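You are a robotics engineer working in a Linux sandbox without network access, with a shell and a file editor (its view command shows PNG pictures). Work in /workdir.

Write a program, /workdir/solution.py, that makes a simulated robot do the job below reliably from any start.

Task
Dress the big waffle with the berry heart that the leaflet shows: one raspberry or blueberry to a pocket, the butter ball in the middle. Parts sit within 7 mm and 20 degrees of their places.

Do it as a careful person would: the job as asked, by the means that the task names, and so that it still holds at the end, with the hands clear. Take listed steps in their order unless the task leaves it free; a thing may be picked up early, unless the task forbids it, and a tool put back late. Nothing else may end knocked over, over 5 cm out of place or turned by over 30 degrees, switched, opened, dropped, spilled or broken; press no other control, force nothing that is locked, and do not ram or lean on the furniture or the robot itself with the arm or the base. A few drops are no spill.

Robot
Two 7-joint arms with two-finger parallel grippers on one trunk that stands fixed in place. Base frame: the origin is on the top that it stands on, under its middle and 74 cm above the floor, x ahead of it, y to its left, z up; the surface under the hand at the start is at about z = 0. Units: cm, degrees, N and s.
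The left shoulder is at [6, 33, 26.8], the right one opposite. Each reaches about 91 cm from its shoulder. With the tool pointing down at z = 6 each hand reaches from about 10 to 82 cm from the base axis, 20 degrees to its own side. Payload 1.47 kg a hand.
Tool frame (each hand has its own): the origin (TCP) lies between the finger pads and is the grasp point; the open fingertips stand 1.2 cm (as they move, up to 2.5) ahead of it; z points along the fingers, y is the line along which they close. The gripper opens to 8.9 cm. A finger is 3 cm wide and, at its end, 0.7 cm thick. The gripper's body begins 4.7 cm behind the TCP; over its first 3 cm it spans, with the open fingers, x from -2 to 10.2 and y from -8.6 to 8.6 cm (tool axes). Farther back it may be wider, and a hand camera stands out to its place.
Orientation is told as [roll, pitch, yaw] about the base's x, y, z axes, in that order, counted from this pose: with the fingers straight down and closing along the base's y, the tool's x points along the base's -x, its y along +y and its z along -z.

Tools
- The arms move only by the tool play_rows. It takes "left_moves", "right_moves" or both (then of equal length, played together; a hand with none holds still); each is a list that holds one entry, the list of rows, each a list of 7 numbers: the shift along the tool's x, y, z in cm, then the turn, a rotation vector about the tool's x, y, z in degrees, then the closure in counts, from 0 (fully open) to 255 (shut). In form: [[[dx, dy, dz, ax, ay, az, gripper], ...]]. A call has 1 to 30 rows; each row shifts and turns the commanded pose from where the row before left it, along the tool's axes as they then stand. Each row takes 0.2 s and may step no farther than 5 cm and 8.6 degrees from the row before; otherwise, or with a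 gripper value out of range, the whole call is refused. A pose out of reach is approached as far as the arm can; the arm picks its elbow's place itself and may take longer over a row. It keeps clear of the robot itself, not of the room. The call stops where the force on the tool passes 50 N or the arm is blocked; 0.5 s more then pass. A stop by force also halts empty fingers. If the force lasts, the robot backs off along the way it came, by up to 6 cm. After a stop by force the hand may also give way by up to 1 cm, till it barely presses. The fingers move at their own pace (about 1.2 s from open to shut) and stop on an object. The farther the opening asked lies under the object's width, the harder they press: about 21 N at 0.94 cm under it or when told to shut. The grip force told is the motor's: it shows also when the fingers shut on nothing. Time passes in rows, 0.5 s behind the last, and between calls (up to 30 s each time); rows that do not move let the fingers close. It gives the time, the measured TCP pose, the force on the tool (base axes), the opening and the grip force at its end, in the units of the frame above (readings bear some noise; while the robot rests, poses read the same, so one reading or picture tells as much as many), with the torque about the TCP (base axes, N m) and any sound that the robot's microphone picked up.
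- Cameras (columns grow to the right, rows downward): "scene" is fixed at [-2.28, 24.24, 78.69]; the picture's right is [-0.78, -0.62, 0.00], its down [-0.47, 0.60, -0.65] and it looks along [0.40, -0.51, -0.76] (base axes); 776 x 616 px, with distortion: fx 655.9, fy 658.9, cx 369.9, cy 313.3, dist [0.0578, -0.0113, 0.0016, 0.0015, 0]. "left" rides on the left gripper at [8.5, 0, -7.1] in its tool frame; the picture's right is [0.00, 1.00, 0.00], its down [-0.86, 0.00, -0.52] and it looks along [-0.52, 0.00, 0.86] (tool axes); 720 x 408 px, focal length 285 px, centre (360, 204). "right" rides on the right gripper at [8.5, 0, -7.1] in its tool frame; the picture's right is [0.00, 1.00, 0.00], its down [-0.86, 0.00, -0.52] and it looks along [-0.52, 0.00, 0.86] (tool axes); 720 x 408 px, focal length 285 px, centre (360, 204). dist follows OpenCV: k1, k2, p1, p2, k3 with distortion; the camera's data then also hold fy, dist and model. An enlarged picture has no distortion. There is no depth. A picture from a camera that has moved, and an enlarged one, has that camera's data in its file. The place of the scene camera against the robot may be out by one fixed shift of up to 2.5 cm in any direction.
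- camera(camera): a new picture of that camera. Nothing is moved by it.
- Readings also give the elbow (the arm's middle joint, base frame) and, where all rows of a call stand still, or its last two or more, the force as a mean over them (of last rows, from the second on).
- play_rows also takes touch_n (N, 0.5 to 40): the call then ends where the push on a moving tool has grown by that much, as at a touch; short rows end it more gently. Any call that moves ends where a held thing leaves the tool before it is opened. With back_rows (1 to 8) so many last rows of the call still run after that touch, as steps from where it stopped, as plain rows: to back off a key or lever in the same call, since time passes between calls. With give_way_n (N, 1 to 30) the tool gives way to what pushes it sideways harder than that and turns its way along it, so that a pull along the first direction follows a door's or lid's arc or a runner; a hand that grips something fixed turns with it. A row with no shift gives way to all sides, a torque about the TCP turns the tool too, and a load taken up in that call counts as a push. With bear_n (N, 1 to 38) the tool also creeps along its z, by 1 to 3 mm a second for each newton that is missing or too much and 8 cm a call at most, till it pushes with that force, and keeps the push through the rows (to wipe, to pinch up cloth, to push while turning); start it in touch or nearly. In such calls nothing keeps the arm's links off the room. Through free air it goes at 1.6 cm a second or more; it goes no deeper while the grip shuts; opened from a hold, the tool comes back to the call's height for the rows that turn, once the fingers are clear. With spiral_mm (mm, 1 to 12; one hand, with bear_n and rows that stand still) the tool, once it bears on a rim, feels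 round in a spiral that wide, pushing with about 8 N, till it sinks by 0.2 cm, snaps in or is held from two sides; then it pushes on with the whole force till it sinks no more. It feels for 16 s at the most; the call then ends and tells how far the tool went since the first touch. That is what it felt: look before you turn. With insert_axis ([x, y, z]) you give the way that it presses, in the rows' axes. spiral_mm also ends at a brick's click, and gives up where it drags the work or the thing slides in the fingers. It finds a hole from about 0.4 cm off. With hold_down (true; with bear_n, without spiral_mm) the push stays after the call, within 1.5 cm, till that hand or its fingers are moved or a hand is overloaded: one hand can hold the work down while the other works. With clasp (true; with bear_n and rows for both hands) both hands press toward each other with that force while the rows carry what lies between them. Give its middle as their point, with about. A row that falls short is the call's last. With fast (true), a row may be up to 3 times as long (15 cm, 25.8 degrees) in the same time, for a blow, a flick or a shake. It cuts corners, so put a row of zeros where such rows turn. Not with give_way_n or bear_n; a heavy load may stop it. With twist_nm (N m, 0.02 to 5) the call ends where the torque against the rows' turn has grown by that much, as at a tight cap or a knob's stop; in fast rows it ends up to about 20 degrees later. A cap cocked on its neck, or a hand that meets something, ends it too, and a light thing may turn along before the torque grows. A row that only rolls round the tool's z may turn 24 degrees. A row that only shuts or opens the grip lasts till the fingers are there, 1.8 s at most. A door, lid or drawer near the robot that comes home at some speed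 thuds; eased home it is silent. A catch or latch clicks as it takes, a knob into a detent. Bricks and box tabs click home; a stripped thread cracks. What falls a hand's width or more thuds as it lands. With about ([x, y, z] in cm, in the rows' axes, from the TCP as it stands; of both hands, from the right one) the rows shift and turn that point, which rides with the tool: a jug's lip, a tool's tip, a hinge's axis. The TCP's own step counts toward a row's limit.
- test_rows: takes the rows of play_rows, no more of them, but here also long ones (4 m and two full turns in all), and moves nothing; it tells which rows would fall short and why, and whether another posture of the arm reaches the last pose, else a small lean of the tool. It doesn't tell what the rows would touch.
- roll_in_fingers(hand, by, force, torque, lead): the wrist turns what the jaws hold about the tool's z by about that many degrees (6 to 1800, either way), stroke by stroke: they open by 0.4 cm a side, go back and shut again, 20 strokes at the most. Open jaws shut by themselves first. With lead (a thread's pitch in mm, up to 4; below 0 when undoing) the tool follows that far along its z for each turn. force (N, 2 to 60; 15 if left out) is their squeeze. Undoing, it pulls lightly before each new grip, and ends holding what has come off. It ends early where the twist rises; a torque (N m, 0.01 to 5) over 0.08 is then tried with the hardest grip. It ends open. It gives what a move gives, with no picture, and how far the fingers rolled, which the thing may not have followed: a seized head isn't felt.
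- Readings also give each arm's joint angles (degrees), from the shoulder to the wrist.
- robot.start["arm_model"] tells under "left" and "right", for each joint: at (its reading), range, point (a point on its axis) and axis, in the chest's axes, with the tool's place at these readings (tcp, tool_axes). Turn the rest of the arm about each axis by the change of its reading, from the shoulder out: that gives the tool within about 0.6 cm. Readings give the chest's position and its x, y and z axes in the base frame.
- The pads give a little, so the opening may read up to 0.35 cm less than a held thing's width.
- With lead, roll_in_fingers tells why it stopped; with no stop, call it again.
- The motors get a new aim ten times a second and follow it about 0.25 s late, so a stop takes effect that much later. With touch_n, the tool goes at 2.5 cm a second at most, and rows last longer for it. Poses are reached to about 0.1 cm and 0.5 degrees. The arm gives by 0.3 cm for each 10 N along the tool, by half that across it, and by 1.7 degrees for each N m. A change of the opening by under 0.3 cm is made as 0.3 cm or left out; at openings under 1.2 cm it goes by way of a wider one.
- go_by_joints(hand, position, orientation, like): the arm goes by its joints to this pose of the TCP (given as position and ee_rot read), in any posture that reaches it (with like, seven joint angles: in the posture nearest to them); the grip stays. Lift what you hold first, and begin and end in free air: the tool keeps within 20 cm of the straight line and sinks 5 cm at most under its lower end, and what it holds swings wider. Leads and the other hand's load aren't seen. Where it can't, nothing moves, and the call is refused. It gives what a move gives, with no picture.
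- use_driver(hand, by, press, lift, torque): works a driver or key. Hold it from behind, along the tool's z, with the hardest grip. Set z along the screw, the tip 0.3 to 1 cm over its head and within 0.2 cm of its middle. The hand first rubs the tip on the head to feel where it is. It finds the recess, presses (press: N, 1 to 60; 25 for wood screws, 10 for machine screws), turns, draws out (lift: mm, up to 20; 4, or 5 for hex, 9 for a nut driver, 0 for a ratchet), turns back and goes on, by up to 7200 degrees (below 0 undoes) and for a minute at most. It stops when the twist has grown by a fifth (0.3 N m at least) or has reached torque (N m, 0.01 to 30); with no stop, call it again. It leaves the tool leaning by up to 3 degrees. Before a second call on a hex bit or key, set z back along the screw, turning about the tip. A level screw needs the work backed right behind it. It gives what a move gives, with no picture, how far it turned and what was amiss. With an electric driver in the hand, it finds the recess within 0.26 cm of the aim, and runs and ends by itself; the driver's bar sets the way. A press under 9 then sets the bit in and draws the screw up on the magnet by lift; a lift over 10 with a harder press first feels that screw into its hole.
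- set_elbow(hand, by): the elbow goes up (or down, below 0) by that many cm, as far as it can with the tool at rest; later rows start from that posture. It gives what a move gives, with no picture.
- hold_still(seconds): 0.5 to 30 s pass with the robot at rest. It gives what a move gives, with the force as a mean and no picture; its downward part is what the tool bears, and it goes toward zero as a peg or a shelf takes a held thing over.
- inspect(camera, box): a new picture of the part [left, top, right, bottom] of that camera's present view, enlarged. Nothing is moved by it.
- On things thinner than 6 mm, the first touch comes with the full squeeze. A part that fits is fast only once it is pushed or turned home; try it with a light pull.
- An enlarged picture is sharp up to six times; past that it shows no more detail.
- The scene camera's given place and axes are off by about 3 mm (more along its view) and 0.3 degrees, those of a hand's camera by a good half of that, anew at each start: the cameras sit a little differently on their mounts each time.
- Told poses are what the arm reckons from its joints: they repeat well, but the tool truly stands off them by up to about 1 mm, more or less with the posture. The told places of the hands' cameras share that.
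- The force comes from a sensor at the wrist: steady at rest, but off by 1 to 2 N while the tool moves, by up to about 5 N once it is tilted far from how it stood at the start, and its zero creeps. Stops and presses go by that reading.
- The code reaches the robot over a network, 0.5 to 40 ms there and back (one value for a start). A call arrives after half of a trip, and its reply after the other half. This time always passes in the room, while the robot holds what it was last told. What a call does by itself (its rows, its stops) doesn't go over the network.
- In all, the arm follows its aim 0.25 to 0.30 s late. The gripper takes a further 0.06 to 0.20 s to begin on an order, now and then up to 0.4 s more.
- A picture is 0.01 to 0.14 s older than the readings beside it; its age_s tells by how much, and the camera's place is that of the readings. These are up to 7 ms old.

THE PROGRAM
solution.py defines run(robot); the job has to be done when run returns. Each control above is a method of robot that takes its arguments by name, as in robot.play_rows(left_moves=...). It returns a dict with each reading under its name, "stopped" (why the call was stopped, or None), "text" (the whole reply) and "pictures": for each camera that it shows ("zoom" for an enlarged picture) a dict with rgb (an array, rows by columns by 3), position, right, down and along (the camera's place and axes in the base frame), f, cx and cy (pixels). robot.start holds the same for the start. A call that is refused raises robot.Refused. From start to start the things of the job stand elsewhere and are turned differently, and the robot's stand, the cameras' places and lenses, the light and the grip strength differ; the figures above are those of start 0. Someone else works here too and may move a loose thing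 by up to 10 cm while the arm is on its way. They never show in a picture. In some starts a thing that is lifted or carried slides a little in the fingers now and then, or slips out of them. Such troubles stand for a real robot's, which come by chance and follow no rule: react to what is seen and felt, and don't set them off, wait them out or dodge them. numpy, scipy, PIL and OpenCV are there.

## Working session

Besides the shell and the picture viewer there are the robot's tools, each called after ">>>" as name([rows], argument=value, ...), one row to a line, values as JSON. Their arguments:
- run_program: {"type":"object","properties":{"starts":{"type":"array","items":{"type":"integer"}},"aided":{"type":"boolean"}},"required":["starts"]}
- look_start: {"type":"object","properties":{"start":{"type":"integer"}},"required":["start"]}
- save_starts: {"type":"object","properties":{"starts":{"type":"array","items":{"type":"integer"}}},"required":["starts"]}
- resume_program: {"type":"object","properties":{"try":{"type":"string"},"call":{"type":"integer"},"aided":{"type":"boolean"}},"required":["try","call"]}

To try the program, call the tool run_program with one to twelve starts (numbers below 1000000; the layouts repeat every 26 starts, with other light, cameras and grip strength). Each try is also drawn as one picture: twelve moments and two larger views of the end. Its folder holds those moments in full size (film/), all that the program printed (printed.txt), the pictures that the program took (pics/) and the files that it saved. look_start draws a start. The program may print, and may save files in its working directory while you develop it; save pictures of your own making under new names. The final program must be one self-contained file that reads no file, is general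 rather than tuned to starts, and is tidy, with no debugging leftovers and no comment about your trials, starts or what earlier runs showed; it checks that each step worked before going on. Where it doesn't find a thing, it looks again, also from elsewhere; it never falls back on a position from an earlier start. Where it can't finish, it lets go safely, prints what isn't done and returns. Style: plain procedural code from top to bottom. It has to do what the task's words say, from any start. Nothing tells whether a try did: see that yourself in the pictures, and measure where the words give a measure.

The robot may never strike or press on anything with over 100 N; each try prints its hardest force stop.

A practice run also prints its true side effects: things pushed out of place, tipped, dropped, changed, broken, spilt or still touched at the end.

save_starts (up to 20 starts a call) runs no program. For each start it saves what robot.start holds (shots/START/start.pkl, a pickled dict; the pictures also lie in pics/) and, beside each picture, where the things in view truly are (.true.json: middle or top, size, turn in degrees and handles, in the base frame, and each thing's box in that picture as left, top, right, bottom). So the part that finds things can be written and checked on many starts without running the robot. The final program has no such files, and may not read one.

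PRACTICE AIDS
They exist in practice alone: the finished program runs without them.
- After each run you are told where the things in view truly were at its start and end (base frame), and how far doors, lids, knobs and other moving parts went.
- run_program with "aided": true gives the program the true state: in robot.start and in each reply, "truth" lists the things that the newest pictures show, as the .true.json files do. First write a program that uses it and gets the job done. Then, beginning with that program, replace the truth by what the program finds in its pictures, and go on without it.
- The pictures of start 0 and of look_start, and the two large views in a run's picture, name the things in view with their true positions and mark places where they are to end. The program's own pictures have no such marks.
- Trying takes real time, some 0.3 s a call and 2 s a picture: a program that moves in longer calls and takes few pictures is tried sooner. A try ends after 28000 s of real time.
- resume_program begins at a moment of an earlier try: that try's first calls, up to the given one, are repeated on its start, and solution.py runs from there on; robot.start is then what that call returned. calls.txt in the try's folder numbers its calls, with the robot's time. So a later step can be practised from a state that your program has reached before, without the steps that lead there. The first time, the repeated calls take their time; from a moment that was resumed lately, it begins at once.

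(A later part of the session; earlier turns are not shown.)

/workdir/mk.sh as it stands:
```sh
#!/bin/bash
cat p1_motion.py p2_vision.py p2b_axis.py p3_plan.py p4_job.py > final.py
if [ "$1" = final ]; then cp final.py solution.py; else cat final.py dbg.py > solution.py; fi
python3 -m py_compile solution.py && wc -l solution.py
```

```bash
cd /workdir && cat p3_plan.py p4_job.py dbg.py
```

```text
# ---------------------------------------------------------------- planning
# The heart, in the leaflet's order: kind, pockets away from the robot, pockets to the left.
HEART = [('butter ball', 0, 0),
         ('blueberry', 0, 1), ('blueberry', 0, -1), ('blueberry', 1, 1), ('blueberry', 1, -1), ('blueberry', -1, 0),
         ('raspberry', 1, 0), ('raspberry', 2, 1), ('raspberry', 2, -1), ('raspberry', 1, 2), ('raspberry', 1, -2),
         ('raspberry', 0, 2), ('raspberry', 0, -2), ('raspberry', -1, 1), ('raspberry', -1, -1), ('raspberry', -2, 0)]
TRAVEL = 7.5      # fingertip height at which a held part clears the dressed waffle
BITE = 0.22       # how far the fingertips reach past a part's middle


def pocket_place(world, pocket, kind):
    return at_height(to_table(world['waffle'], np.array(pocket) * PITCH), POCKET_FLOOR + KINDS[kind][1])


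def ring(centre, radius, z, count=None):
    turn = np.linspace(0, 2 * np.pi, count or int(radius * 14), endpoint=False)
    return at_height(centre[:2] + radius * np.c_[np.cos(turn), np.sin(turn)], z)


def tray_rim():
    around = ring(np.zeros(2), 1, 0, 240)[:, :2]
    around = around / np.abs(around).max(1, keepdims=True) * TRAY_HALF
    inner = np.clip(around, TRAY_CORNER - TRAY_HALF, TRAY_HALF - TRAY_CORNER)
    return inner + (around - inner) / np.linalg.norm(around - inner, axis=1, keepdims=True) * (TRAY_CORNER - 0.3)


def leaflet_points(world):
    along, up = np.meshgrid(np.arange(-LEAFLET_HALF - 1, LEAFLET_HALF + 2, 2), np.arange(0, 30, 2))
    return at_height(to_table(world['leaflet'], np.stack([up * LEAFLET_SLOPE, along], -1)), up).reshape(-1, 3)


def obstacles(world, near, ignore=None, reach=13):
    """Balls (x, y, z, radius) that stand for what the hand must not touch around that spot."""
    waffle = world['waffle']
    groups = [(np.array([part['at']]), KINDS[part['kind']][0]) for part in world['parts'] if part is not ignore]
    groups += [(ring(waffle, PLATE_RADIUS - 0.1, PLATE_RIM - 0.2), 0.25),
               (ring(waffle, PLATE_RADIUS - 1.0, PLATE_RIM - 0.6), 0.2), (world['clutter'], 0.3)]
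    groups += [(ring(waffle, radius, WAFFLE_TOP - 0.6), 0.45) for radius in WAFFLE_RADIUS - np.arange(0.4, 9, 1.5)]
    groups += [(ring(waffle, WAFFLE_RADIUS - 0.4, WAFFLE_TOP - 1.5), 0.45)]
    if world['tray'] is not None:
        groups.append((at_height(to_table(world['tray'], tray_rim()), TRAY_RIM - 0.3), 0.3))
    balls = np.vstack([np.c_[points, np.full(len(points), radius)] for points, radius in groups])
    balls = balls[np.linalg.norm(balls[:, :2] - near[:2], axis=1) < reach]
    leaflet = leaflet_points(world)
    return np.vstack([balls, np.c_[leaflet, np.full(len(leaflet), 1.5)]])


def clearance(pose, balls, gap=3.0):
    """The room between the hand, its fingers that far apart, and the nearest of these balls."""
    tip, yaw, lean = pose
    x, y, z = ((balls[:, :3] - tip) @ axes(yaw, lean)).T
    y, back = np.abs(y), -z
    # x from, x to, y from, y to, rounding, behind the tips from, to
    pieces = np.array([(-1.5, 1.5, 0.7, gap / 2 + 0.75, 0, 0, 2.1), (-1.5, 1.5, 0.7, gap / 2 + 1.8, 0, 2.1, 4.6),
                       (-2, 2, 0, 5.8, 0, 4.6, 10.2), (0, 10.3, 0, 2, 0, 7.2, 11.5), (0, 0, 0, 1.5, 4.2, 10.2, 21),
                       (0, 0, 0, 0, 8, 21, 24), (0, 0, 0, 0, 11.5, 24, 31)]).T[..., None]
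    across = np.hypot(x - np.clip(x, pieces[0], pieces[1]), y - np.clip(y, pieces[2], pieces[3])) - pieces[4]
    distance = np.hypot(np.maximum(across, 0), back - np.clip(back, pieces[5], pieces[6]))
    return (distance.min(0) - balls[:, 3]).min()


def strain(pose):
    """A rough measure of how far a pose lies outside what the arm can take; 0 inside."""
    tip, yaw, lean = pose
    frame = axes(yaw, lean)
    wrist = polar(tip - 27.2 * frame[:, 2])[0] + 7.6 * frame[2, 2] ** 2
    hand = tip + np.array([(1.5, 0, 0), (-1.5, 0, 0), (0, 5, -6), (0, -5, -6), (10, 0, -9), (0, 0, -20)]) @ frame.T
    to_base = np.linalg.norm(hand[:, :2] - BASE, axis=1) - [7.3, 7.3, 9, 9, 9, 13]
    to_post = np.linalg.norm(hand[:, :2], axis=1) - [5, 5, 7, 7, 7, 9]
    roll = abs(yaw - polar(tip)[1] - 32)
    return sum(max(0, over) for over in (wrist - 61, 21 - wrist, -to_base.min(), -to_post.min(), (roll - 150) / 8))


def backed_off(pose, distance):
    tip, yaw, lean = pose
    return tip - distance * axes(yaw, lean)[:, 2], yaw, lean


def hover_for(pose):
    return backed_off(pose, max(6.0, TRAVEL - pose[0][2]) if pose[0][2] < 2.5 or pose[2] else TRAVEL - pose[0][2])


def raised(pose):
    return np.array([*pose[0][:2], max(pose[0][2], TRAVEL)]), pose[1], pose[2]


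def drawn_in(pose):
    """The pose moved to where the hand has room to turn."""
    radius, angle = polar(pose[0])
    radius, angle = np.clip(radius, 24, 30 if pose[2] else 34), np.radians(np.clip(angle, -20, 55))
    tip = at_height(BASE + radius * np.array([np.cos(angle), np.sin(angle)]), max(pose[0][2], TRAVEL + 1))
    return tip, pose[1], pose[2]


def find_route(robot, world, goal, then=()):
    """A way to the goal that the arm can go, clear of the leaflet, and from there on through `then`."""
    start = present_pose()
    balls = np.c_[leaflet_points(world), np.full(len(leaflet_points(world)), 1.0)]
    level = [(drawn_in(pose)[0], pose[1], 0.0) for pose in (start, goal)]
    found = None
    for middle in ([drawn_in(start), *level, drawn_in(goal)], []):
        route = [raised(start), *middle, raised(goal), goal]
        poses = [pose for a, b in zip(route, route[1:]) for pose in between(a, b, 3, 15)]
        ends = min(0, clearance(start, balls), clearance(goal, balls))
        if min(clearance(pose, balls) for pose in poses) < ends - 0.3 or not in_reach(robot, [*route, *then]):
            break
        found = route
    return found


def holding_pose(place, yaw, lean, offset):
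    """The pose in which a part at `offset` (tool axes, from the fingertips) is at that place."""
    return place - axes(yaw, lean) @ offset, yaw, lean


def crowding(room):
    return 2.5 * np.clip(0.7 - room, 0, None) + 12 * np.clip(0.2 - room, 0, None)


def grasp_choices(world, part):
    """(yaw, lean, offset) of the grasps of a part, the best first."""
    balls = obstacles(world, part['at'], part)
    slope = np.radians(polar(part['at'])[1])
    choices = []
    for yaw in np.degrees(slope) + np.arange(-135, 196, 15):
        for lean, along, bite in [(0, 0, BITE), (0, 0.8, BITE), (0, -0.8, BITE), (-12, 0.6, BITE), (-24, 0.9, BITE),
                                  (15, -0.6, BITE), (30, -0.9, BITE), (45, -1.0, 0.18), (55, -1.0, 0.12),
                                  (52, -0.85, 0.04)]:
            offset = np.array([along, 0, -bite])
            pose = holding_pose(part['at'], yaw, lean, offset)
            room = min(clearance(pose, balls), clearance(backed_off(pose, 3), balls))
            cost = crowding(room) + 0.8 * strain(pose) + 0.6 * abs(along) + abs(yaw + 30) / 250
            cost += (2.0 + abs(lean) / 40 + 8 * (BITE - bite)) if lean else 0
            if room > -0.25:
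                choices.append((cost, yaw, lean, offset))
    return [choice[1:] for choice in sorted(choices, key=lambda choice: choice[0])]


def free_spots(world, ignore=None):
    """Places on the bare table or tray, on the parts' side of the waffle, the roomiest first."""
    spots = MAP[::6, ::6].reshape(-1, 2)
    radius = np.linalg.norm(spots - BASE, axis=1)
    spots = spots[(radius > 20) & (radius < 44) & (spots[:, 0] > 13) & (spots[:, 1] > world['waffle'][1])]
    balls = obstacles(world, HUB[0], ignore, 60)
    room = (cdist(spots, balls[:, :2]) - balls[:, 3]).min(1)
    awkward = np.abs(np.linalg.norm(spots - BASE, axis=1) - 29) / 10 + np.clip(spots[:, 0] - 34, 0, None) / 5
    return spots[np.argsort(awkward - np.minimum(room, 4.5))]


# ---------------------------------------------------------------- looking about
LOOKOUTS = [((31, -38, 15), 0, 10), ((33, -16, 15), 0, 5), ((33, 4, 15), 0, 5), ((21, -9, 16), 75, 10),
            ((37, 4, 20), 180, 20), ((24, 7, 20), 180, 5), ((16, -9, 19), 180, 5), ((22, -18, 18), 130, 0),
            ((35, -24, 20), 180, 20)]
MORE_LOOKOUTS = [((24, -46, 16), -60, 0), ((36, -32, 14), 20, 10), ((38, -8, 14), -20, 5), ((26, 12, 15), 90, 0),
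                 ((16, 10, 16), 200, 0), ((14, -14, 14), 215, 0), ((28, -8, 14), -80, 10)]


def snap(robot):
    return robot.camera(camera='right')['pictures']['right']


def pictures_from(robot, lookouts):
    pictures = []
    for tip, yaw, lean in lookouts:
        tip = np.array(tip, float)
        high = np.array([*present_pose()[0][:2], max(present_pose()[0][2], 12)]), *present_pose()[1:]
        move(robot, [high, (tip, yaw, lean)] if pictures else [raised(present_pose()), drawn_in(high), (tip, yaw, lean)])
        pictures.append(snap(robot))
    return pictures


def find_clutter(world, views):
    """Points on whatever else lies about: spots that no view shows as bare table or tray."""
    def bareness(view):
        return view['light'] * ((np.abs(view['red']) < 0.25) & (np.abs(view['blue']) < 0.4))

    seen = from_above(views, bareness, 0.7)
    brightest = np.nan_to_num(np.fmax.reduce(seen)).astype(np.float32)
    around = cv2.morphologyEx(brightest, cv2.MORPH_CLOSE, np.ones((45, 45)))
    taken = (brightest < 0.66 * around + 0.02) & (np.isfinite(seen).sum(0) > 1)
    taken &= np.linalg.norm(MAP - world['waffle'][:2], axis=-1) > PLATE_RADIUS + 1.5
    taken &= (np.linalg.norm(MAP - BASE, axis=-1) > 14) & (MAP[..., 0] > 9)
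    taken &= to_local(world['leaflet'], MAP)[..., 0] < -0.5
    for part in world['parts']:
        taken &= np.linalg.norm(MAP - part['at'][:2], axis=-1) > 2.0
    taken = cv2.morphologyEx(taken.astype(np.uint8), cv2.MORPH_OPEN, np.ones((5, 5)))
    return at_height(MAP[::3, ::3][taken[::3, ::3] > 0], 1.4)


def understand(pictures):
    """What these pictures show: the parts, the waffle, the tray, the leaflet and the clutter."""
    first = 'white' not in state
    if first:
        state['white'] = table_white(pictures)
    views = [make_view(picture) for picture in pictures]
    world = {'waffle': find_waffle(views), 'tray': find_tray(views),
             'parts': [part for kind in KINDS for part in triangulate(views, kind)]}
    if world['waffle'] is None:
        return None
    if first:
        state['mount'] = find_mount_error(world, views)
        return understand(pictures)
    for part in world['parts']:
        pocket = tuple(np.rint(to_local(world['waffle'], part['at']) / PITCH).astype(int).tolist())
        if np.linalg.norm(part['at'] - pocket_place(world, pocket, part['kind'])) < 0.6 and np.hypot(*pocket) < 3.3:
            part['pocket'] = pocket
            part['at'][2] = pocket_place(world, pocket, part['kind'])[2]
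        elif abs(part['at'][2] - standing_height(world, part)) < 0.45:
            part['at'][2] = standing_height(world, part)
    world['leaflet'] = find_leaflet(views, world['waffle'])
    world['clutter'] = find_clutter(world, views)
    return world


def missing(world):
    kinds = [part['kind'] for part in world['parts']]
    return [kind for kind in KINDS if kinds.count(kind) < sum(entry[0] == kind for entry in HEART)]


def survey(robot):
    set_jaws(robot, AJAR)
    pictures = pictures_from(robot, LOOKOUTS)
    world = understand(pictures)
    if world is None or missing(world):
        world = understand(pictures + pictures_from(robot, MORE_LOOKOUTS))
    return world


# ---------------------------------------------------------------- handling
def holds():
    return state['reply']['right_grip_force'] > 0.9


def closure_for(gap):
    return int(round(255 * (1 - gap / 8.88)))


def creep(robot, pose):
    """Goes the last of the way gently, and says whether it got there without running into anything."""
    if not move(robot, [backed_off(pose, 2.0)], step=0.5, touch_n=5):
        move(robot, [pose], step=0.2, touch_n=3.5)
    return np.linalg.norm(present_pose()[0] - pose[0]) < 0.35


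def held_offset(view, kind, expected):
    """Where the part sits between the fingers (tool axes, from the tips); None if it doesn't show."""
    tcp, frame = tool_frame()
    tip = tcp + TIP * frame[:, 2]
    offsets = flat_grid(expected, 1.4, 0.04)
    offsets = offsets[np.abs(offsets[:, 1] - expected[1]) < 0.3]
    place, score = best_fit(view, kind, tip + offsets @ frame.T, held=True)
    return (place - tip) @ frame if score > 0.15 else None


def pick(robot, world, part):
    """Picks the part up. Returns its offset in the fingers, or None with empty fingers."""
    for yaw, lean, offset in grasp_choices(world, part)[:120]:
        grasp = holding_pose(part['at'], yaw, lean, offset)
        route = find_route(robot, world, hover_for(grasp), [grasp])
        if route:
            break
    else:
        return None
    state['closure'] = AJAR
    if move(robot, route):
        return None
    place = pinpoint(make_view(snap(robot)), part['kind'], part['at'])
    if place is None:
        return None
    part['at'] = place
    grasp = holding_pose(place, yaw, lean, offset)
    if creep(robot, grasp):
        set_jaws(robot, KINDS[part['kind']][2])
    if not holds():
        set_jaws(robot, AJAR)
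    tcp, frame = tool_frame()
    offset = (place - tcp) @ frame - [0, 0, TIP]
    move(robot, [backed_off(grasp, 1.5), hover_for(grasp)], step=1.5)
    return offset * [1, 0, 1] if holds() else None


def let_go(robot, pose):
    set_jaws(robot, closure_for(state['reply']['right_opening'] + 0.5))
    move(robot, [backed_off(pose, 1.6)], step=0.5)
    move(robot, [hover_for(pose)])


def set_down(robot, world, part, offset):
    """Stands the held part on a free spot, from which it can be taken with the hand upright."""
    _, held_yaw, lean = present_pose()
    for xy in free_spots(world, part)[:60:3]:
        place = at_height(xy, ground_height(world, xy) + KINDS[part['kind']][1])
        balls = obstacles(world, place, part)
        poses = [holding_pose(place + [0, 0, 0.12], yaw, lean, offset) for yaw in polar(xy)[1] + np.arange(-120, 181, 30)]
        poses = [pose for pose in poses if clearance(pose, balls) > 0.5]
        for pose in sorted(poses, key=lambda pose: strain(pose) + abs(pose[1] - held_yaw) / 90)[:4]:
            route = find_route(robot, world, hover_for(pose), [pose])
            if route:
                if move(robot, route) or not holds():
                    return False
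                creep(robot, pose)
                let_go(robot, pose)
                part['at'] = pinpoint(make_view(snap(robot)), part['kind'], place)
                return part['at'] is not None
    return False


def seating_pose(world, pocket, kind, yaw, offset):
    tip, yaw, lean = holding_pose(pocket_place(world, pocket, kind), yaw, 0.0, offset)
    return np.array([*tip[:2], max(tip[2] + 0.1, WAFFLE_TOP + 0.18)]), yaw, lean


def put_in_pocket(robot, world, part, offset, pocket):
    kind = part['kind']
    balls = obstacles(world, pocket_place(world, pocket, kind), part)
    balls = balls[balls[:, 2] > WAFFLE_TOP - 0.3]
    poses = [seating_pose(world, pocket, kind, world['waffle'][2] + turn, offset) for turn in (0, -90, 90, 180)]
    held_yaw = present_pose()[1]
    for pose in sorted(poses, key=lambda pose: crowding(clearance(pose, balls, 2.3)) + abs(pose[1] - held_yaw) / 2000):
        route = find_route(robot, world, hover_for(pose), [pose])
        if route:
            break
    else:
        return set_down(robot, world, part, offset)
    if move(robot, route) or not holds():
        return False
    view = make_view(snap(robot))
    waffle, offset = find_waffle([view]), held_offset(view, kind, offset)
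    if waffle is None or offset is None:
        return False
    world['waffle'] = waffle
    pose = seating_pose(world, pocket, kind, pose[1], offset * [1, 0, 1])
    creep(robot, pose)
    let_go(robot, pose)
    place = pinpoint(make_view(snap(robot)), kind, pocket_place(world, pocket, kind), 0.5)
    if place is None:
        return False
    part.update(at=place, pocket=pocket)
    return True


def in_heart(part):
    return (part['kind'], *part.get('pocket', ())) in HEART


def run(robot):
    state.clear()
    state.update(reply=robot.start, closure=AJAR, mount=np.zeros(6))
    park_left_arm(robot)
    turn_wrist_outward(robot)
    world = survey(robot)
    for _ in range(40):
        filled = [part['pocket'] for part in world['parts'] if in_heart(part)]
        empty = [entry for entry in HEART if entry[1:] not in filled]
        if not empty:
            break
        kind, pocket = empty[0][0], empty[0][1:]
        loose = [part for part in world['parts'] if part['kind'] == kind and not in_heart(part)]
        if not loose:
            break
        part = min(loose, key=lambda part: np.linalg.norm(part['at'] - HUB[0]))
        offset = pick(robot, world, part)
        if offset is None:
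            done = False
        elif abs(present_pose()[2]) > 4:
            done = set_down(robot, world, part, offset)
        else:
            done = put_in_pocket(robot, world, part, offset, pocket)
        if not done:
            world = survey(robot)
    move(robot, [raised(present_pose()), HUB])
    snap(robot)


# ================= debugging wrappers
import time as _time, pickle as _pickle
np.set_printoptions(suppress=True, precision=2, linewidth=200)
_T = {'truth': None, 'log': []}
def _near(p, kind=None):
    T = [t for t in (_T['truth'] or []) if t['name'] in KINDS and kind in (None, t['name'])]
    if not T or p is None: return ''
    t = min(T, key=lambda t: np.linalg.norm(np.array(t['centre']) - p))
    return 'TRUE %s d=%s tilt=%s' % (t['centre'], np.array(t['centre']) - p, t['tilt'])
class _Spy:
    def __init__(s, r): s.r = r; s.start = r.start; s.Refused = r.Refused; s.tests = 0; s.n = 0
    def __getattr__(s, name):
        def f(**kw):
            r = getattr(s.r, name)(**kw)
            if name == 'test_rows': s.tests += 1
            if r.get('truth') and r.get('pictures'): _T['truth'] = r['truth']
            if r.get('pictures'):
                s.n += 1
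                _T['log'].append((name, r.get('truth'), {k: state['reply'].get(k) for k in ('right_position', 'right_ee_rot', 'right_opening', 'clock')}))
            if r.get('stopped'): print('   STOPPED t=%s' % r['clock'], r['stopped'], r['right_position'], r['right_force'], r['right_opening'], r['right_grip_force'])
            if name == 'play_rows' and ('sound' in r['text'].lower() or 'thud' in r['text']): print('   SOUND', [l for l in r['text'].split('\n') if 'sound' in l.lower() or 'thud' in l])
            return r
        return f
def _wrap(name, after):
    f = globals()[name]
    def g(*a, **k):
        r = f(*a, **k); after(r, *a, **k); return r
    globals()[name] = g
def _clock(): return 't=%.0f' % state['reply']['clock']
def _und(w, pictures):
    if w is None: print('no world'); return
    print(_clock(), 'WORLD', len(pictures), 'pics', len(w['parts']), 'parts', sum('pocket' in p for p in w['parts']), 'seated; waffle', w['waffle'], 'tray', w['tray'], 'leaflet', w['leaflet'], 'mount', state['mount'], 'clutter', len(w['clutter']))
_wrap('understand', _und)
_wrap('pinpoint', lambda r, view, kind, guess, *a: print('   pinpoint', kind, guess, '->', r, _near(r if r is not None else guess, kind)))
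def _held(r, view, kind, expected, *a):
    tcp, frame = tool_frame(); tip = tcp + TIP * frame[:, 2]
    T = [t for t in (_T['truth'] or []) if t['name'] == kind]
    s = ''
    if T:
        t = min(T, key=lambda t: np.linalg.norm(np.array(t['centre']) - tip)); s = 'TRUE %s tilt %s' % ((t['centre'] - tip) @ frame, t['tilt'])
    print('   held', expected, '->', r, s, 'gf', state['reply']['right_grip_force'], 'open', state['reply']['right_opening'])
_wrap('held_offset', _held)
_wrap('creep', lambda r, robot, pose: print('   creep', r, pose[0], 'yaw %.0f lean %.0f' % pose[1:], 'err', present_pose()[0] - pose[0], 'F', state['reply']['right_force']))
_wrap('pick', lambda r, robot, world, part, *a: print(_clock(), 'PICK', part['kind'], part['at'], '->', r, 'gf', state['reply']['right_grip_force'], 'open', state['reply']['right_opening'], 'tests', robot.tests))
_wrap('set_down', lambda r, robot, world, part, *a: print(_clock(), 'SET', part['kind'], part['at'], r, 'tests', robot.tests))
_wrap('put_in_pocket', lambda r, robot, world, part, offset, pocket: print(_clock(), 'PUT', part['kind'], pocket, r, 'waffle', world['waffle']))
_run = run
def run(robot):
    t0 = _time.time()
    try: _run(_Spy(robot))
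    finally:
        _pickle.dump(_T['log'], open('log.pkl', 'wb'))
        print('END', _clock(), 'real %.0f' % (_time.time() - t0), [(t['name'][:4], t['tilt']) for t in (_T['truth'] or []) if t['tilt'] > 5])
```

```bash
cd /workdir && ./mk.sh
```

```text
911 solution.py
```

>>> run_program(starts=[0], aided=true)

```text
start 0: the program ran to its end; ended at 514 s after 413 calls; force stops 0; side effects: none; picture: runs/016_start0/film.png
truly, at the start (base frame, cm): raspberry middle [30.7, -9.3, 1.4], turned -169.0 degrees; raspberry middle [36.4, -7.5, 1.4], turned 130.0 degrees; raspberry middle [43.9, -12.8, 1.4], turned -148.0 degrees; blueberry middle [47.8, -25.8, 0.8], turned 51.0 degrees; raspberry middle [19.2, -30.5, 1.0], turned 38.0 degrees; blueberry middle [11.4, -0.7, 0.8], turned 92.0 degrees; raspberry middle [37.4, -25.5, 1.0], turned 162.0 degrees; raspberry middle [50.5, -31.7, 1.0], turned 103.0 degrees; blueberry middle [30.1, -15.8, 1.2], turned 19.0 degrees; butter ball middle [50.1, -8.4, 1.3], turned 136.0 degrees; blueberry middle [41.4, -25.2, 0.8], turned 12.0 degrees; raspberry middle [26.2, -17.5, 1.4], turned 85.0 degrees; raspberry middle [16.9, -9.0, 1.0], turned 85.0 degrees; blueberry middle [40.3, -12.3, 1.2], turned -44.0 degrees; raspberry middle [30.2, -24.3, 1.0], turned 12.0 degrees; raspberry middle [50.5, -12.8, 1.4], turned -162.0 degrees
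truly, at the end (base frame, cm): raspberry middle [41.3, -43.5, 3.4], turned -141.0 degrees; raspberry middle [38.5, -46.2, 3.4], turned 134.0 degrees; raspberry middle [33.2, -38.1, 3.4], turned -114.0 degrees; blueberry middle [38.5, -43.5, 3.2], turned 85.0 degrees; raspberry middle [35.8, -46.2, 3.4], turned 144.0 degrees; raspberry middle [38.5, -35.6, 3.4], turned 101.0 degrees; raspberry middle [30.5, -40.8, 3.4], turned 112.0 degrees; blueberry middle [35.8, -38.4, 3.2], turned 127.0 degrees; butter ball middle [35.9, -40.9, 3.3], turned 140.0 degrees; blueberry middle [38.4, -38.1, 3.2], turned 41.0 degrees; raspberry middle [38.6, -40.9, 3.4], turned -1.0 degrees; raspberry middle [35.9, -35.4, 3.4], turned 108.0 degrees; blueberry middle [35.9, -43.6, 3.2], turned 76.0 degrees; raspberry middle [41.1, -38.1, 3.4], turned -143.0 degrees; raspberry middle [33.3, -43.6, 3.4], turned -156.0 degrees; fruit dish middle [37.8, -12.1, 0.6], turned -90.0 degrees
.0 open 1.68 tests 92
   held [-0.75  0.   -0.22] -> [-0.91  0.12 -0.22] TRUE [-0.89 -0.02 -0.24] tilt 0 gf 2.3 open 1.68
   creep True [ 34.98 -46.19   3.38] yaw -0 lean 0 err [-0.03  0.02 -0.02] F [-0.3, 0.0, 0.0]
   pinpoint raspberry [ 35.89 -46.19   3.4 ] -> [ 35.64 -46.11   3.4 ] TRUE [35.8, -46.2, 3.4] d=[ 0.16 -0.09  0.  ] tilt=0
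t=444 PUT raspberry (0, -2) True waffle [ 35.88 -40.79   0.18]
   pinpoint raspberry [ 43.88 -12.68   1.4 ] -> [ 43.83 -12.65   1.4 ] TRUE [43.9, -12.8, 1.4] d=[ 0.07 -0.15  0.  ] tilt=0
   creep True [ 43.83 -12.65   1.18] yaw -32 lean 0 err [-0.03  0.05 -0.02] F [-0.1, 0.1, 0.2]
t=456 PICK raspberry [ 43.83 -12.65   1.4 ] -> [-0.05 -0.   -0.24] gf 3.0 open 1.72 tests 96
   held [-0.05 -0.   -0.24] -> [-0.09  0.08 -0.24] TRUE [-0.14 -0.03 -0.23] tilt 0 gf 2.5 open 1.72
   creep True [ 33.11 -38.11   3.38] yaw 0 lean 0 err [0.01 0.01 0.09] F [-0.3, 0.1, -0.1]
   pinpoint raspberry [ 33.2  -38.11   3.4 ] -> [ 33.13 -37.98   3.4 ] TRUE [33.2, -38.1, 3.4] d=[ 0.07 -0.12  0.  ] tilt=0
t=467 PUT raspberry (-1, 1) True waffle [ 35.91 -40.8    0.19]
   pinpoint raspberry [ 50.47 -12.66   1.4 ] -> [ 50.47 -12.64   1.4 ] TRUE [50.5, -12.8, 1.4] d=[ 0.03 -0.16  0.  ] tilt=0
   creep True [ 50.47 -12.64   1.18] yaw -5 lean 0 err [ 0.04  0.05 -0.03] F [-0.2, -0.3, 0.2]
t=479 PICK raspberry [ 50.47 -12.64   1.4 ] -> [ 0.04 -0.   -0.25] gf 2.0 open 1.75 tests 100
   held [ 0.04 -0.   -0.25] -> [ 0.2   0.16 -0.25] TRUE [-0.01  0.02 -0.29] tilt 1 gf 2.4 open 1.75
   creep True [ 33.35 -43.5    3.38] yaw 0 lean 0 err [0.02 0.01 0.04] F [-0.2, 0.0, 0.2]
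   pinpoint raspberry [ 33.15 -43.5    3.4 ] -> [ 33.22 -43.43   3.4 ] TRUE [33.2, -43.5, 3.4] d=[-0.02 -0.07  0.  ] tilt=0
t=490 PUT raspberry (-1, -1) True waffle [ 35.84 -40.79   0.24]
   pinpoint raspberry [ 50.54 -31.57   1.  ] -> [ 50.51 -31.52   1.  ] TRUE [50.5, -31.7, 1.0] d=[-0.01 -0.18  0.  ] tilt=0
   creep True [ 50.51 -31.52   0.78] yaw -13 lean 0 err [-0.01 -0.    0.03] F [-0.1, 0.3, 0.0]
t=502 PICK raspberry [ 50.51 -31.52   1.  ] -> [-0.01  0.   -0.19] gf 5.0 open 1.75 tests 104
   held [-0.01  0.   -0.19] -> [ 0.07  0.16 -0.19] TRUE [-0.04 -0.05 -0.13] tilt 0 gf 2.9 open 1.72
   creep True [ 30.57 -40.81   3.38] yaw 0 lean 0 err [ 0.03 -0.05  0.02] F [-1.2, -0.1, 0.8]
   pinpoint raspberry [ 30.5  -40.81   3.4 ] -> [ 30.53 -40.71   3.4 ] TRUE [30.5, -40.8, 3.4] d=[-0.03 -0.09  0.  ] tilt=0
t=512 PUT raspberry (-2, 0) True waffle [ 35.9  -40.78   0.32]
END t=514 real 641 []
```

View /workdir/runs/016_start0/film.png

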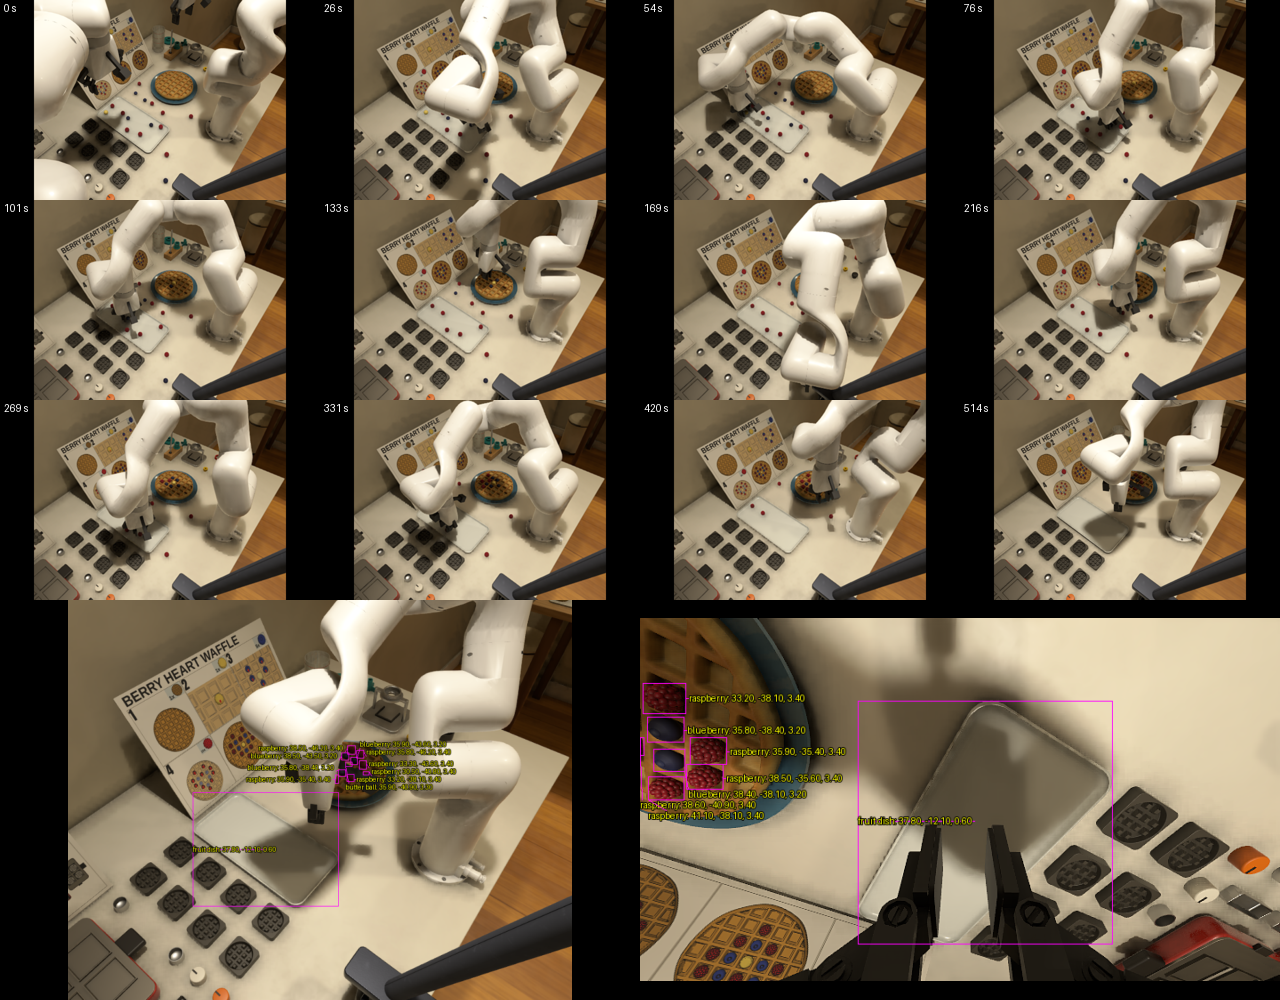

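```bash
cd /workdir && nproc && ls runs/016_start0 && head -60 runs/016_start0/printed.txt | cut -c1-220; grep -c . runs/016_start0/calls.txt
```

```text
2
calls.txt
film
film.png
log.pkl
pics
printed.txt
solution.py
   STOPPED t=4.0 stopped in row 12 (left hand): the arm was blocked (forearm on something outside); the commanded pose is now the measured one [40.51, -49.67, 32.33] [-0.4, -0.1, 0.2] 8.88 0.0
t=38 WORLD 9 pics 16 parts 0 seated; waffle [ 35.75 -40.89  -0.13] tray [ 37.8 -12.    0.5] leaflet [ 55. -28.   0.] mount [-0.18 -0.09 -0.05 -0.07 -0.04 -0.14] clutter 1059
t=38 WORLD 9 pics 16 parts 0 seated; waffle [ 35.75 -40.89  -0.13] tray [ 37.8 -12.    0.5] leaflet [ 55. -28.   0.] mount [-0.18 -0.09 -0.05 -0.07 -0.04 -0.14] clutter 1059
   pinpoint butter ball [50.06 -8.25  1.3 ] -> [50.06 -8.23  1.3 ] TRUE [50.1, -8.4, 1.3] d=[ 0.04 -0.17  0.  ] tilt=0
   creep True [50.06 -8.23  1.08] yaw -1 lean 0 err [-0.01 -0.05  0.05] F [-0.2, -0.1, 0.1]
t=56 PICK butter ball [50.06 -8.23  1.3 ] -> [-0.01  0.   -0.17] gf 3.6 open 1.82 tests 2
   held [-0.01  0.   -0.17] -> [-0.01  0.16 -0.17] TRUE [-0.03  0.01 -0.13] tilt 0 gf 3.7 open 1.82
   creep True [ 35.84 -40.86   3.38] yaw -0 lean 0 err [-0.01  0.01 -0.02] F [-0.4, -0.1, 0.0]
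   pinpoint butter ball [ 35.86 -40.86   3.3 ] -> [ 35.86 -40.79   3.3 ] TRUE [35.9, -40.9, 3.3] d=[ 0.04 -0.11  0.  ] tilt=0
t=68 PUT butter ball (0, 0) True waffle [ 35.86 -40.86   0.32]
   pinpoint blueberry [ 30.05 -15.67   1.15] -> [ 30.05 -15.67   1.15] TRUE [30.1, -15.8, 1.2] d=[ 0.05 -0.13  0.05] tilt=0
   creep True [ 30.05 -15.67   0.93] yaw -9 lean 0 err [0.04 0.08 0.1 ] F [-0.2, 0.1, 0.0]
t=79 PICK blueberry [ 30.05 -15.67   1.15] -> [ 0.03 -0.   -0.11] gf 2.5 open 1.55 tests 6
   held [ 0.03 -0.   -0.11] -> [-0.33  0.12 -0.11] TRUE [-0.04  0.   -0.1 ] tilt 0 gf 2.7 open 1.55
   creep True [ 35.8  -38.4    3.38] yaw 90 lean 0 err [0.06 0.02 0.03] F [-0.3, -0.2, -0.2]
   pinpoint blueberry [ 35.8  -38.06   3.15] -> [ 35.75 -38.21   3.15] TRUE [35.8, -38.4, 3.2] d=[ 0.05 -0.19  0.05] tilt=0
t=91 PUT blueberry (0, 1) True waffle [ 35.82 -40.76   0.31]
   pinpoint blueberry [ 40.23 -12.13   1.15] -> [ 40.23 -12.16   1.15] TRUE [40.3, -12.3, 1.2] d=[ 0.07 -0.14  0.05] tilt=0
   creep True [ 40.23 -12.16   0.93] yaw -29 lean 0 err [-0.07 -0.07  0.05] F [-0.3, -0.3, 0.1]
t=104 PICK blueberry [ 40.23 -12.16   1.15] -> [-0.03  0.   -0.16] gf 4.2 open 1.58 tests 10
   held [-0.03  0.   -0.16] -> [-0.47  0.   -0.16] TRUE [-0.15  0.01 -0.18] tilt 1 gf 4.1 open 1.58
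   creep True [ 35.83 -43.92   3.38] yaw 90 lean 0 err [0.03 0.02 0.08] F [-0.5, 0.0, -0.1]
   pinpoint blueberry [ 35.83 -43.45   3.15] -> [ 35.73 -43.55   3.15] TRUE [35.8, -43.7, 3.2] d=[ 0.07 -0.15  0.05] tilt=0
t=117 PUT blueberry (0, -1) True waffle [ 35.8  -40.75   0.58]
   pinpoint blueberry [ 41.36 -25.04   0.75] -> [ 41.41 -25.04   0.75] TRUE [41.4, -25.2, 0.8] d=[-0.01 -0.16  0.05] tilt=0
   creep True [ 41.41 -25.04   0.53] yaw -32 lean 0 err [ 0.   -0.04 -0.01] F [-0.4, 0.1, -0.1]
t=131 PICK blueberry [ 41.41 -25.04   0.75] -> [ 0.02  0.   -0.23] gf 4.1 open 1.58 tests 14
   held [ 0.02  0.   -0.23] -> [-0.18  0.12 -0.23] TRUE [-0.09 -0.02 -0.21] tilt 0 gf 4.3 open 1.58
   creep True [ 38.36 -38.13   3.38] yaw 1 lean 0 err [-0.1   0.04  0.02] F [-0.4, 0.3, 0.1]
   pinpoint blueberry [ 38.54 -38.13   3.15] -> [ 38.44 -38.01   3.15] TRUE [38.4, -38.1, 3.2] d=[-0.04 -0.09  0.05] tilt=0
t=141 PUT blueberry (1, 1) True waffle [ 35.86 -40.85   0.41]
   pinpoint blueberry [ 47.73 -25.64   0.75] -> [ 47.78 -25.64   0.75] TRUE [47.8, -25.8, 0.8] d=[ 0.02 -0.16  0.05] tilt=0
   creep True [ 47.78 -25.64   0.53] yaw -35 lean 0 err [-0.   -0.06  0.06] F [-0.5, 0.0, 0.2]
t=152 PICK blueberry [ 47.78 -25.64   0.75] -> [ 0.04  0.   -0.16] gf 3.1 open 1.58 tests 18
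   held [ 0.04  0.   -0.16] -> [-0.12  0.12 -0.16] TRUE [-0.04 -0.04 -0.15] tilt 0 gf 2.8 open 1.58
   creep True [ 38.42 -43.53   3.38] yaw 0 lean 0 err [-0.01  0.05  0.  ] F [-0.2, 0.5, -0.2]
   pinpoint blueberry [ 38.54 -43.53   3.15] -> [ 38.49 -43.41   3.15] TRUE [38.5, -43.5, 3.2] d=[ 0.01 -0.09  0.05] tilt=0
t=162 PUT blueberry (1, -1) True waffle [ 35.83 -40.84   0.23]
   pinpoint blueberry [11.2  -0.47  0.75] -> [11.32 -0.6   0.75] TRUE [11.4, -0.7, 0.8] d=[ 0.08 -0.1   0.05] tilt=0
   creep True [11.32 -0.6   0.53] yaw 36 lean 0 err [ 0.03 -0.07  0.04] F [-0.6, 0.2, -0.3]
t=175 PICK blueberry [11.32 -0.6   0.75] -> [-0.02  0.   -0.19] gf 4.0 open 1.58 tests 22
   held [-0.02  0.   -0.19] -> [-0.02  0.12 -0.19] TRUE [ 0.05  0.02 -0.13] tilt 1 gf 3.7 open 1.58
   creep True [ 33.16 -40.84   3.38] yaw 0 lean 0 err [-0.04  0.13  0.02] F [-0.2, 0.2, -0.2]
   pinpoint blueberry [ 33.18 -40.84   3.15] -> [ 33.13 -40.69   3.15] TRUE [33.1, -40.8, 3.2] d=[-0.03 -0.11  0.05] tilt=4
t=187 PUT blueberry (-1, 0) True waffle [ 35.88 -40.82   0.4 ]
   pinpoint raspberry [ 26.13 -17.36   1.4 ] -> [ 26.16 -17.33   1.4 ] TRUE [26.2, -17.5, 1.4] d=[ 0.04 -0.17  0.  ] tilt=0
   creep True [ 26.26 -16.54   1.18] yaw 83 lean 0 err [0.05 0.03 0.01] F [-0.3, 0.3, 0.0]
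t=199 PICK raspberry [ 26.16 -17.33   1.4 ] -> [ 0.83  0.   -0.22] gf 2.6 open 1.68 tests 26
   held [ 0.83  0.   -0.22] -> [ 1.03  0.08 -0.22] TRUE [ 0.98 -0.03 -0.24] tilt 0 gf 2.7 open 1.68
   creep True [ 39.54 -40.84   3.38] yaw 0 lean 0 err [ 0.01 -0.06 -0.02] F [-0.2, 0.1, -0.3]
   pinpoint raspberry [ 38.51 -40.84   3.4 ] -> [ 38.59 -40.77   3.4 ] TRUE [38.6, -40.9, 3.4] d=[ 0.01 -0.13  0.  ] tilt=0
t=211 PUT raspberry (1, 0) True waffle [ 35.81 -40.85   0.16]
   pinpoint raspberry [ 30.1  -24.14   1.  ] -> [ 30.1  -24.14   1.  ] TRUE [30.2, -24.3, 1.0] d=[ 0.1  -0.16  0.  ] tilt=0
   creep True [ 30.1  -24.14   0.78] yaw -25 lean 0 err [-0.05  0.04 -0.  ] F [-0.4, 0.2, -0.1]
t=222 PICK raspberry [ 30.1  -24.14   1.  ] -> [-0.06 -0.   -0.21] gf 2.1 open 1.68 tests 30
   held [-0.06 -0.   -0.21] -> [-0.14 -0.16 -0.21] TRUE [-0.16 -0.01 -0.2 ] tilt 0 gf 1.6 open 1.68
t=229 PUT raspberry (2, 1) False waffle [ 35.81 -40.85   0.16]
t=257 WORLD 9 pics 16 parts 8 seated; waffle [ 35.78 -40.86  -0.15] tray [ 37.8 -11.8   0.5] leaflet [ 55. -28.   0.] mount [-0.18 -0.09 -0.05 -0.07 -0.04 -0.14] clutter 1043
   pinpoint raspberry [30.63 -9.16  1.4 ] -> [30.63 -9.14  1.4 ] TRUE [30.7, -9.3, 1.4] d=[ 0.07 -0.16  0.  ] tilt=0
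   creep True [30.63 -9.14  1.18] yaw -31 lean 0 err [ 0.08 -0.04  0.02] F [-0.3, -0.2, -0.1]
413
```

```bash
cd /workdir && grep -E "False|None|STOPPED|SOUND|WORLD" runs/016_start0/printed.txt | cut -c1-200; head -12 runs/016_start0/calls.txt | cut -c1-200; ls runs/016_start0/film runs/016_start0/pics | head -40; ls runs/016_start0/pics | wc -l; grep -l "blocked" runs/*/printed.txt
```

```text
   STOPPED t=4.0 stopped in row 12 (left hand): the arm was blocked (forearm on something outside); the commanded pose is now the measured one [40.51, -49.67, 32.33] [-0.4, -0.1, 0.2] 8.88 0.0
t=38 WORLD 9 pics 16 parts 0 seated; waffle [ 35.75 -40.89  -0.13] tray [ 37.8 -12.    0.5] leaflet [ 55. -28.   0.] mount [-0.18 -0.09 -0.05 -0.07 -0.04 -0.14] clutter 1059
t=38 WORLD 9 pics 16 parts 0 seated; waffle [ 35.75 -40.89  -0.13] tray [ 37.8 -12.    0.5] leaflet [ 55. -28.   0.] mount [-0.18 -0.09 -0.05 -0.07 -0.04 -0.14] clutter 1059
t=229 PUT raspberry (2, 1) False waffle [ 35.81 -40.85   0.16]
t=257 WORLD 9 pics 16 parts 8 seated; waffle [ 35.78 -40.86  -0.15] tray [ 37.8 -11.8   0.5] leaflet [ 55. -28.   0.] mount [-0.18 -0.09 -0.05 -0.07 -0.04 -0.14] clutter 1043
t=299 PUT raspberry (1, 2) False waffle [ 35.82 -40.86   0.21]
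t=323 WORLD 9 pics 16 parts 10 seated; waffle [ 35.8  -40.88  -0.17] tray [ 37.8 -11.8   0.5] leaflet [ 55.  -28.2   0. ] mount [-0.18 -0.09 -0.05 -0.07 -0.04 -0.14] clutter 1036
   creep False [ 19.13 -30.33   0.78] yaw -108 lean 0 err [-0.04 -0.04  1.73] F [-0.4, 0.3, 0.1]
t=386 PICK raspberry [ 19.13 -30.33   1.  ] -> None gf 0.1 open 2.97 tests 57
t=411 WORLD 9 pics 16 parts 12 seated; waffle [ 35.81 -40.87  -0.07] tray [ 38.  -11.8  -0.5] leaflet [ 55. -28.   0.] mount [-0.18 -0.09 -0.05 -0.07 -0.04 -0.14] clutter 1071
1 4.0 s play_rows
2 5.7 s go_by_joints
3 7.5 s go_by_joints
4 9.1 s go_by_joints
5 10.6 s go_by_joints
6 12.2 s go_by_joints
7 13.4 s go_by_joints
8 14.9 s go_by_joints
9 16.7 s play_rows
10 18.8 s play_rows
11 18.8 s camera
12 21.0 s play_rows
runs/016_start0/film:
00_0s.png
01_26s.png
02_54s.png
03_76s.png
04_101s.png
05_133s.png
06_169s.png
07_216s.png
08_269s.png
09_331s.png
10_420s.png
11_514s.png

runs/016_start0/pics:
000_left.json
000_left.png
000_right.json
000_right.png
000_scene.json
000_scene.png
014_right.json
014_right.png
016_right.json
016_right.png
018_right.json
018_right.png
021_right.json
021_right.png
023_right.json
023_right.png
026_right.json
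026_right.png
028_right.json
028_right.png
030_right.json
030_right.png
033_right.json
033_right.png
038_right.json
174
runs/013_start0/printed.txt
runs/016_start0/printed.txt
```

```bash
cd /workdir && cat dev.py; cat mont.py; sed -n 1,200p lib.py | head -120
```

```text
import json,cv2,numpy as np,pickle
from mont import mont
def load(path):
    d=json.load(open(path.replace('.png','.json')))
    for k in ('position','right','down','along','dist'):
        if k in d: d[k]=np.array(d[k],float)
    d['rgb']=cv2.imread(path)[...,::-1].copy()
    return d
def proj(pic,P):
    d=np.asarray(P,float)-pic['position']
    z=d@pic['along']; x=d@pic['right']/z; y=d@pic['down']/z
    if pic.get('dist') is not None:
        k1,k2,p1,p2,k3=pic['dist']; r2=x*x+y*y; g=1+k1*r2+k2*r2**2+k3*r2**3
        x,y=x*g+2*p1*x*y+p2*(r2+2*x*x),y*g+p1*(r2+2*y*y)+2*p2*x*y
    return np.stack([pic['cx']+pic['f']*x,pic['cy']+pic.get('fy',pic['f'])*y],-1)
def rect(pic,c,half,z,s=30):
    n=int(2*half*s); a=(np.arange(n)-(n-1)/2)/s
    X,Y=np.meshgrid(c[0]-a,c[1]-a,indexing='ij')
    uv=(proj(pic,np.stack([X,Y,np.full_like(X,z)],-1))-0.5).astype(np.float32)
    return cv2.remap(pic['rgb'],uv[...,0],uv[...,1],cv2.INTER_LINEAR)
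def save(name,rgb): cv2.imwrite(name,np.ascontiguousarray(rgb[...,::-1]))
def truth(s):
    th={}
    for c in ['scene','left','right']:
        for t in json.load(open(f'shots/{s}/pics/000_{c}.true.json'))['things']:
            th[(t['name'],tuple(t['centre']))]=t
    return list(th.values())
import cv2,sys,numpy as np
def mont(files,out,cols,scale=1.0):
    ims=[cv2.imread(f) if isinstance(f,str) else f for f in files]
    h=max(i.shape[0] for i in ims); w=max(i.shape[1] for i in ims)
    rows=(len(ims)+cols-1)//cols
    M=np.zeros((rows*h,cols*w,3),np.uint8)
    for k,i in enumerate(ims):
        M[k//cols*h:k//cols*h+i.shape[0],k%cols*w:k%cols*w+i.shape[1]]=i
    if scale!=1: M=cv2.resize(M,None,fx=scale,fy=scale,interpolation=cv2.INTER_AREA)
    cv2.imwrite(out,M)
if __name__=='__main__':
    mont(sys.argv[4:],sys.argv[1],int(sys.argv[2]),float(sys.argv[3]))
import numpy as np, cv2
from scipy.spatial.transform import Rotation as Rot
DOWN = np.diag([-1.0, 1.0, -1.0])
def orient(roll=0, pitch=0, yaw=0):
    return Rot.from_euler('xyz', [roll, pitch, yaw], degrees=True).as_matrix() @ DOWN
S = {}
def note(r):
    S['r'] = r
    return r
def pose(hand):
    r = S['r']
    return np.array(r[hand + '_position'], float), orient(*r[hand + '_ee_rot'])
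def rows_to(p0, R0, p1, R1, grip, step=4.5, turn=8.0):
    rv = Rot.from_matrix(R0.T @ R1).as_rotvec(degrees=True)
    n = max(1, int(np.ceil(max(np.linalg.norm(p1 - p0) / step, np.linalg.norm(rv) / turn))))
    rows = []
    R = R0
    for i in range(n):
        rows.append([*map(float, R.T @ (p1 - p0) / n), *map(float, rv / n), int(grip)])
        R = R @ Rot.from_rotvec(rv / n, degrees=True).as_matrix()
    return rows
def move(robot, hand, p, R, grip, step=4.5, hold=0, **kw):
    p0, R0 = pose(hand)
    rows = rows_to(p0, R0, np.array(p, float), R, grip, step) + [[0,0,0,0,0,0,int(grip)]]*hold
    for i in range(0, len(rows), 30):
        r = note(robot.play_rows(**{hand + '_moves': [rows[i:i + 30]]}, **kw))
        if r['stopped']: 
            print('STOP', r['stopped']); break
    return r
def show(hand,tag=''):
    r=S['r']
    print(tag, r['clock'], r[hand+'_position'], r[hand+'_ee_rot'], 'F',r[hand+'_force'],'open',r[hand+'_opening'],'gf',r[hand+'_grip_force'],'J',r[hand+'_joint angles'])
def grip(robot,hand,g,n=1):
    return note(robot.play_rows(**{hand+'_moves':[[[0,0,0,0,0,0,int(g)]]*n]}))
def tr(r,p):
    T=r.get('truth',[])
    t=min(T,key=lambda t:np.hypot(t['centre'][0]-p[0],t['centre'][1]-p[1]))
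    return t['name'],t['centre'],t['yaw'],t['tilt'],t['foot_top_z']
SH=np.array([6,-33,26.8]); U=np.array([5.25,0,29.3]); F=np.array([-7.75,0,34.25]); HND=np.array([-7.6,0,24.68]); T0=np.diag([-1.,-1,1])
LO=np.array([-175,-116,-175,-3,-175,-95,-175]); HI=np.array([175,118,175,181,175,178,175])
def ry(a):
    c,s=np.cos(np.radians(a)),np.sin(np.radians(a)); return np.array([[c,0,s],[0,1,0],[-s,0,c]])
def rz(a):
    c,s=np.cos(np.radians(a)),np.sin(np.radians(a)); return np.array([[c,-s,0],[s,c,0],[0,0,1]])
def fk(q):
    R3=rz(q[0])@ry(q[1])@rz(q[2]); R4=R3@ry(q[3]); R6=R4@rz(q[4])@ry(q[5])
    E=SH+R3@U; W=E+R4@F
    return W+R6@HND, R6@rz(q[6])@T0, E, W
def ik(p,R,q7):
    R6=R@T0@rz(-q7); d=np.array(p)-R6@HND-SH; L=np.linalg.norm(d)
    c=(L*L-U@U-F@F)/(2*np.linalg.norm(U)*np.linalg.norm(F))
    if abs(c)>1: return []
    q4=np.degrees(np.arccos(c)+np.arctan2(U[0],U[2])-np.arctan2(F[0],F[2]))
    v=(U+ry(q4)@F)/L; a=ry(q4)[:,2]; n=d/L; y6=R6[:,1]
    ca=v@a; b=a-ca*v; sa=np.linalg.norm(b); b/=sa
    e1=y6-(y6@n)*n; m=np.linalg.norm(e1); e1/=m; e2=np.cross(n,e1)
    k=-ca*(y6@n)/(sa*m)
    if abs(k)>1: return []
    out=[]
    for s in (1,-1):
        w=k*e1+s*np.sqrt(1-k*k)*e2
        R3=np.column_stack([n,w,np.cross(n,w)])@np.array([v,b,np.cross(v,b)])
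        M=(R3@ry(q4)).T@R6
        q5=np.degrees(np.arctan2(-M[0,1],M[1,1])); q6=np.degrees(np.arctan2(-M[2,0],M[2,2]))
        for t in (1,-1):
            q=np.array([np.degrees(np.arctan2(t*R3[1,2],t*R3[0,2])),t*np.degrees(np.arccos(R3[2,2])),np.degrees(np.arctan2(t*R3[2,1],-t*R3[2,0])),q4,q5,q6,q7])
            if (q>LO+2).all() and (q<HI-2).all(): out.append(q)
    return out
def alliks(p,R,step=5):
    return [q for q7 in np.arange(-170,171,step) for q in ik(p,R,q7)]
def rpy(R):
    return [float(a) for a in Rot.from_matrix(R@DOWN).as_euler('xyz',degrees=True)]
def cost(q,now):
    P,R,E,W=fk(q)
    return (max(0,q[3]-158)*0.5)**2+(max(0,52-E[2])*0.4)**2+((np.maximum(0,np.abs(q-(LO+HI)/2)-(HI-LO)/2+20)*0.2)**2).sum()+np.abs(q-now).max()*0.02+np.abs(q-now).sum()*0.005
def goj(robot,p,R,filt=lambda q:True):
    now=np.array(S['r']['right_joint angles'])
    qs=sorted([q for q in alliks(p,R) if filt(q)],key=lambda q:cost(q,now))
    t=S['r']['clock']
    r=note(robot.go_by_joints(hand='right',position=[float(a) for a in p],orientation=rpy(R),like=[float(a) for a in qs[0]]))
    show('right','goj %s dt %.1f'%(qs[0].round(0),r['clock']-t))
    if r['stopped']: print('STOP',r['stopped'])
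    return r
def longrows(hand,poses,g=170):
    p0,R0=pose(hand); rows=[]
    for p,R in poses:
        p=np.array(p,float)
        rows.append([*map(float,R0.T@(p-p0)),*map(float,Rot.from_matrix(R0.T@R).as_rotvec(degrees=True)),g])
        p0,R0=p,R
    return rows
def test(robot,hand,poses,g=170):
    return robot.test_rows(**{hand+'_moves':[longrows(hand,poses,g)]})['text']
def goq(robot,goal):
    a=np.array(S['r']['right_joint angles']); n=int(np.ceil(np.abs(goal-a).max()/50))
    for k in range(1,n+1):
        q=a+(goal-a)*k/n; p,R,_,_=fk(q); t=S['r']['clock']
        r=note(robot.go_by_joints(hand='right',position=[float(a) for a in p],orientation=rpy(R),like=[float(a) for a in q]))
        show('right','goq %s dt %.1f'%(q.round(0),r['clock']-t))
def goj(robot,p,R,filt=lambda q:True):
    now=np.array(S['r']['right_joint angles'])
    qs=sorted([q for q in alliks(p,R) if filt(q)],key=lambda q:cost(q,now))
    goq(robot,qs[0])
```

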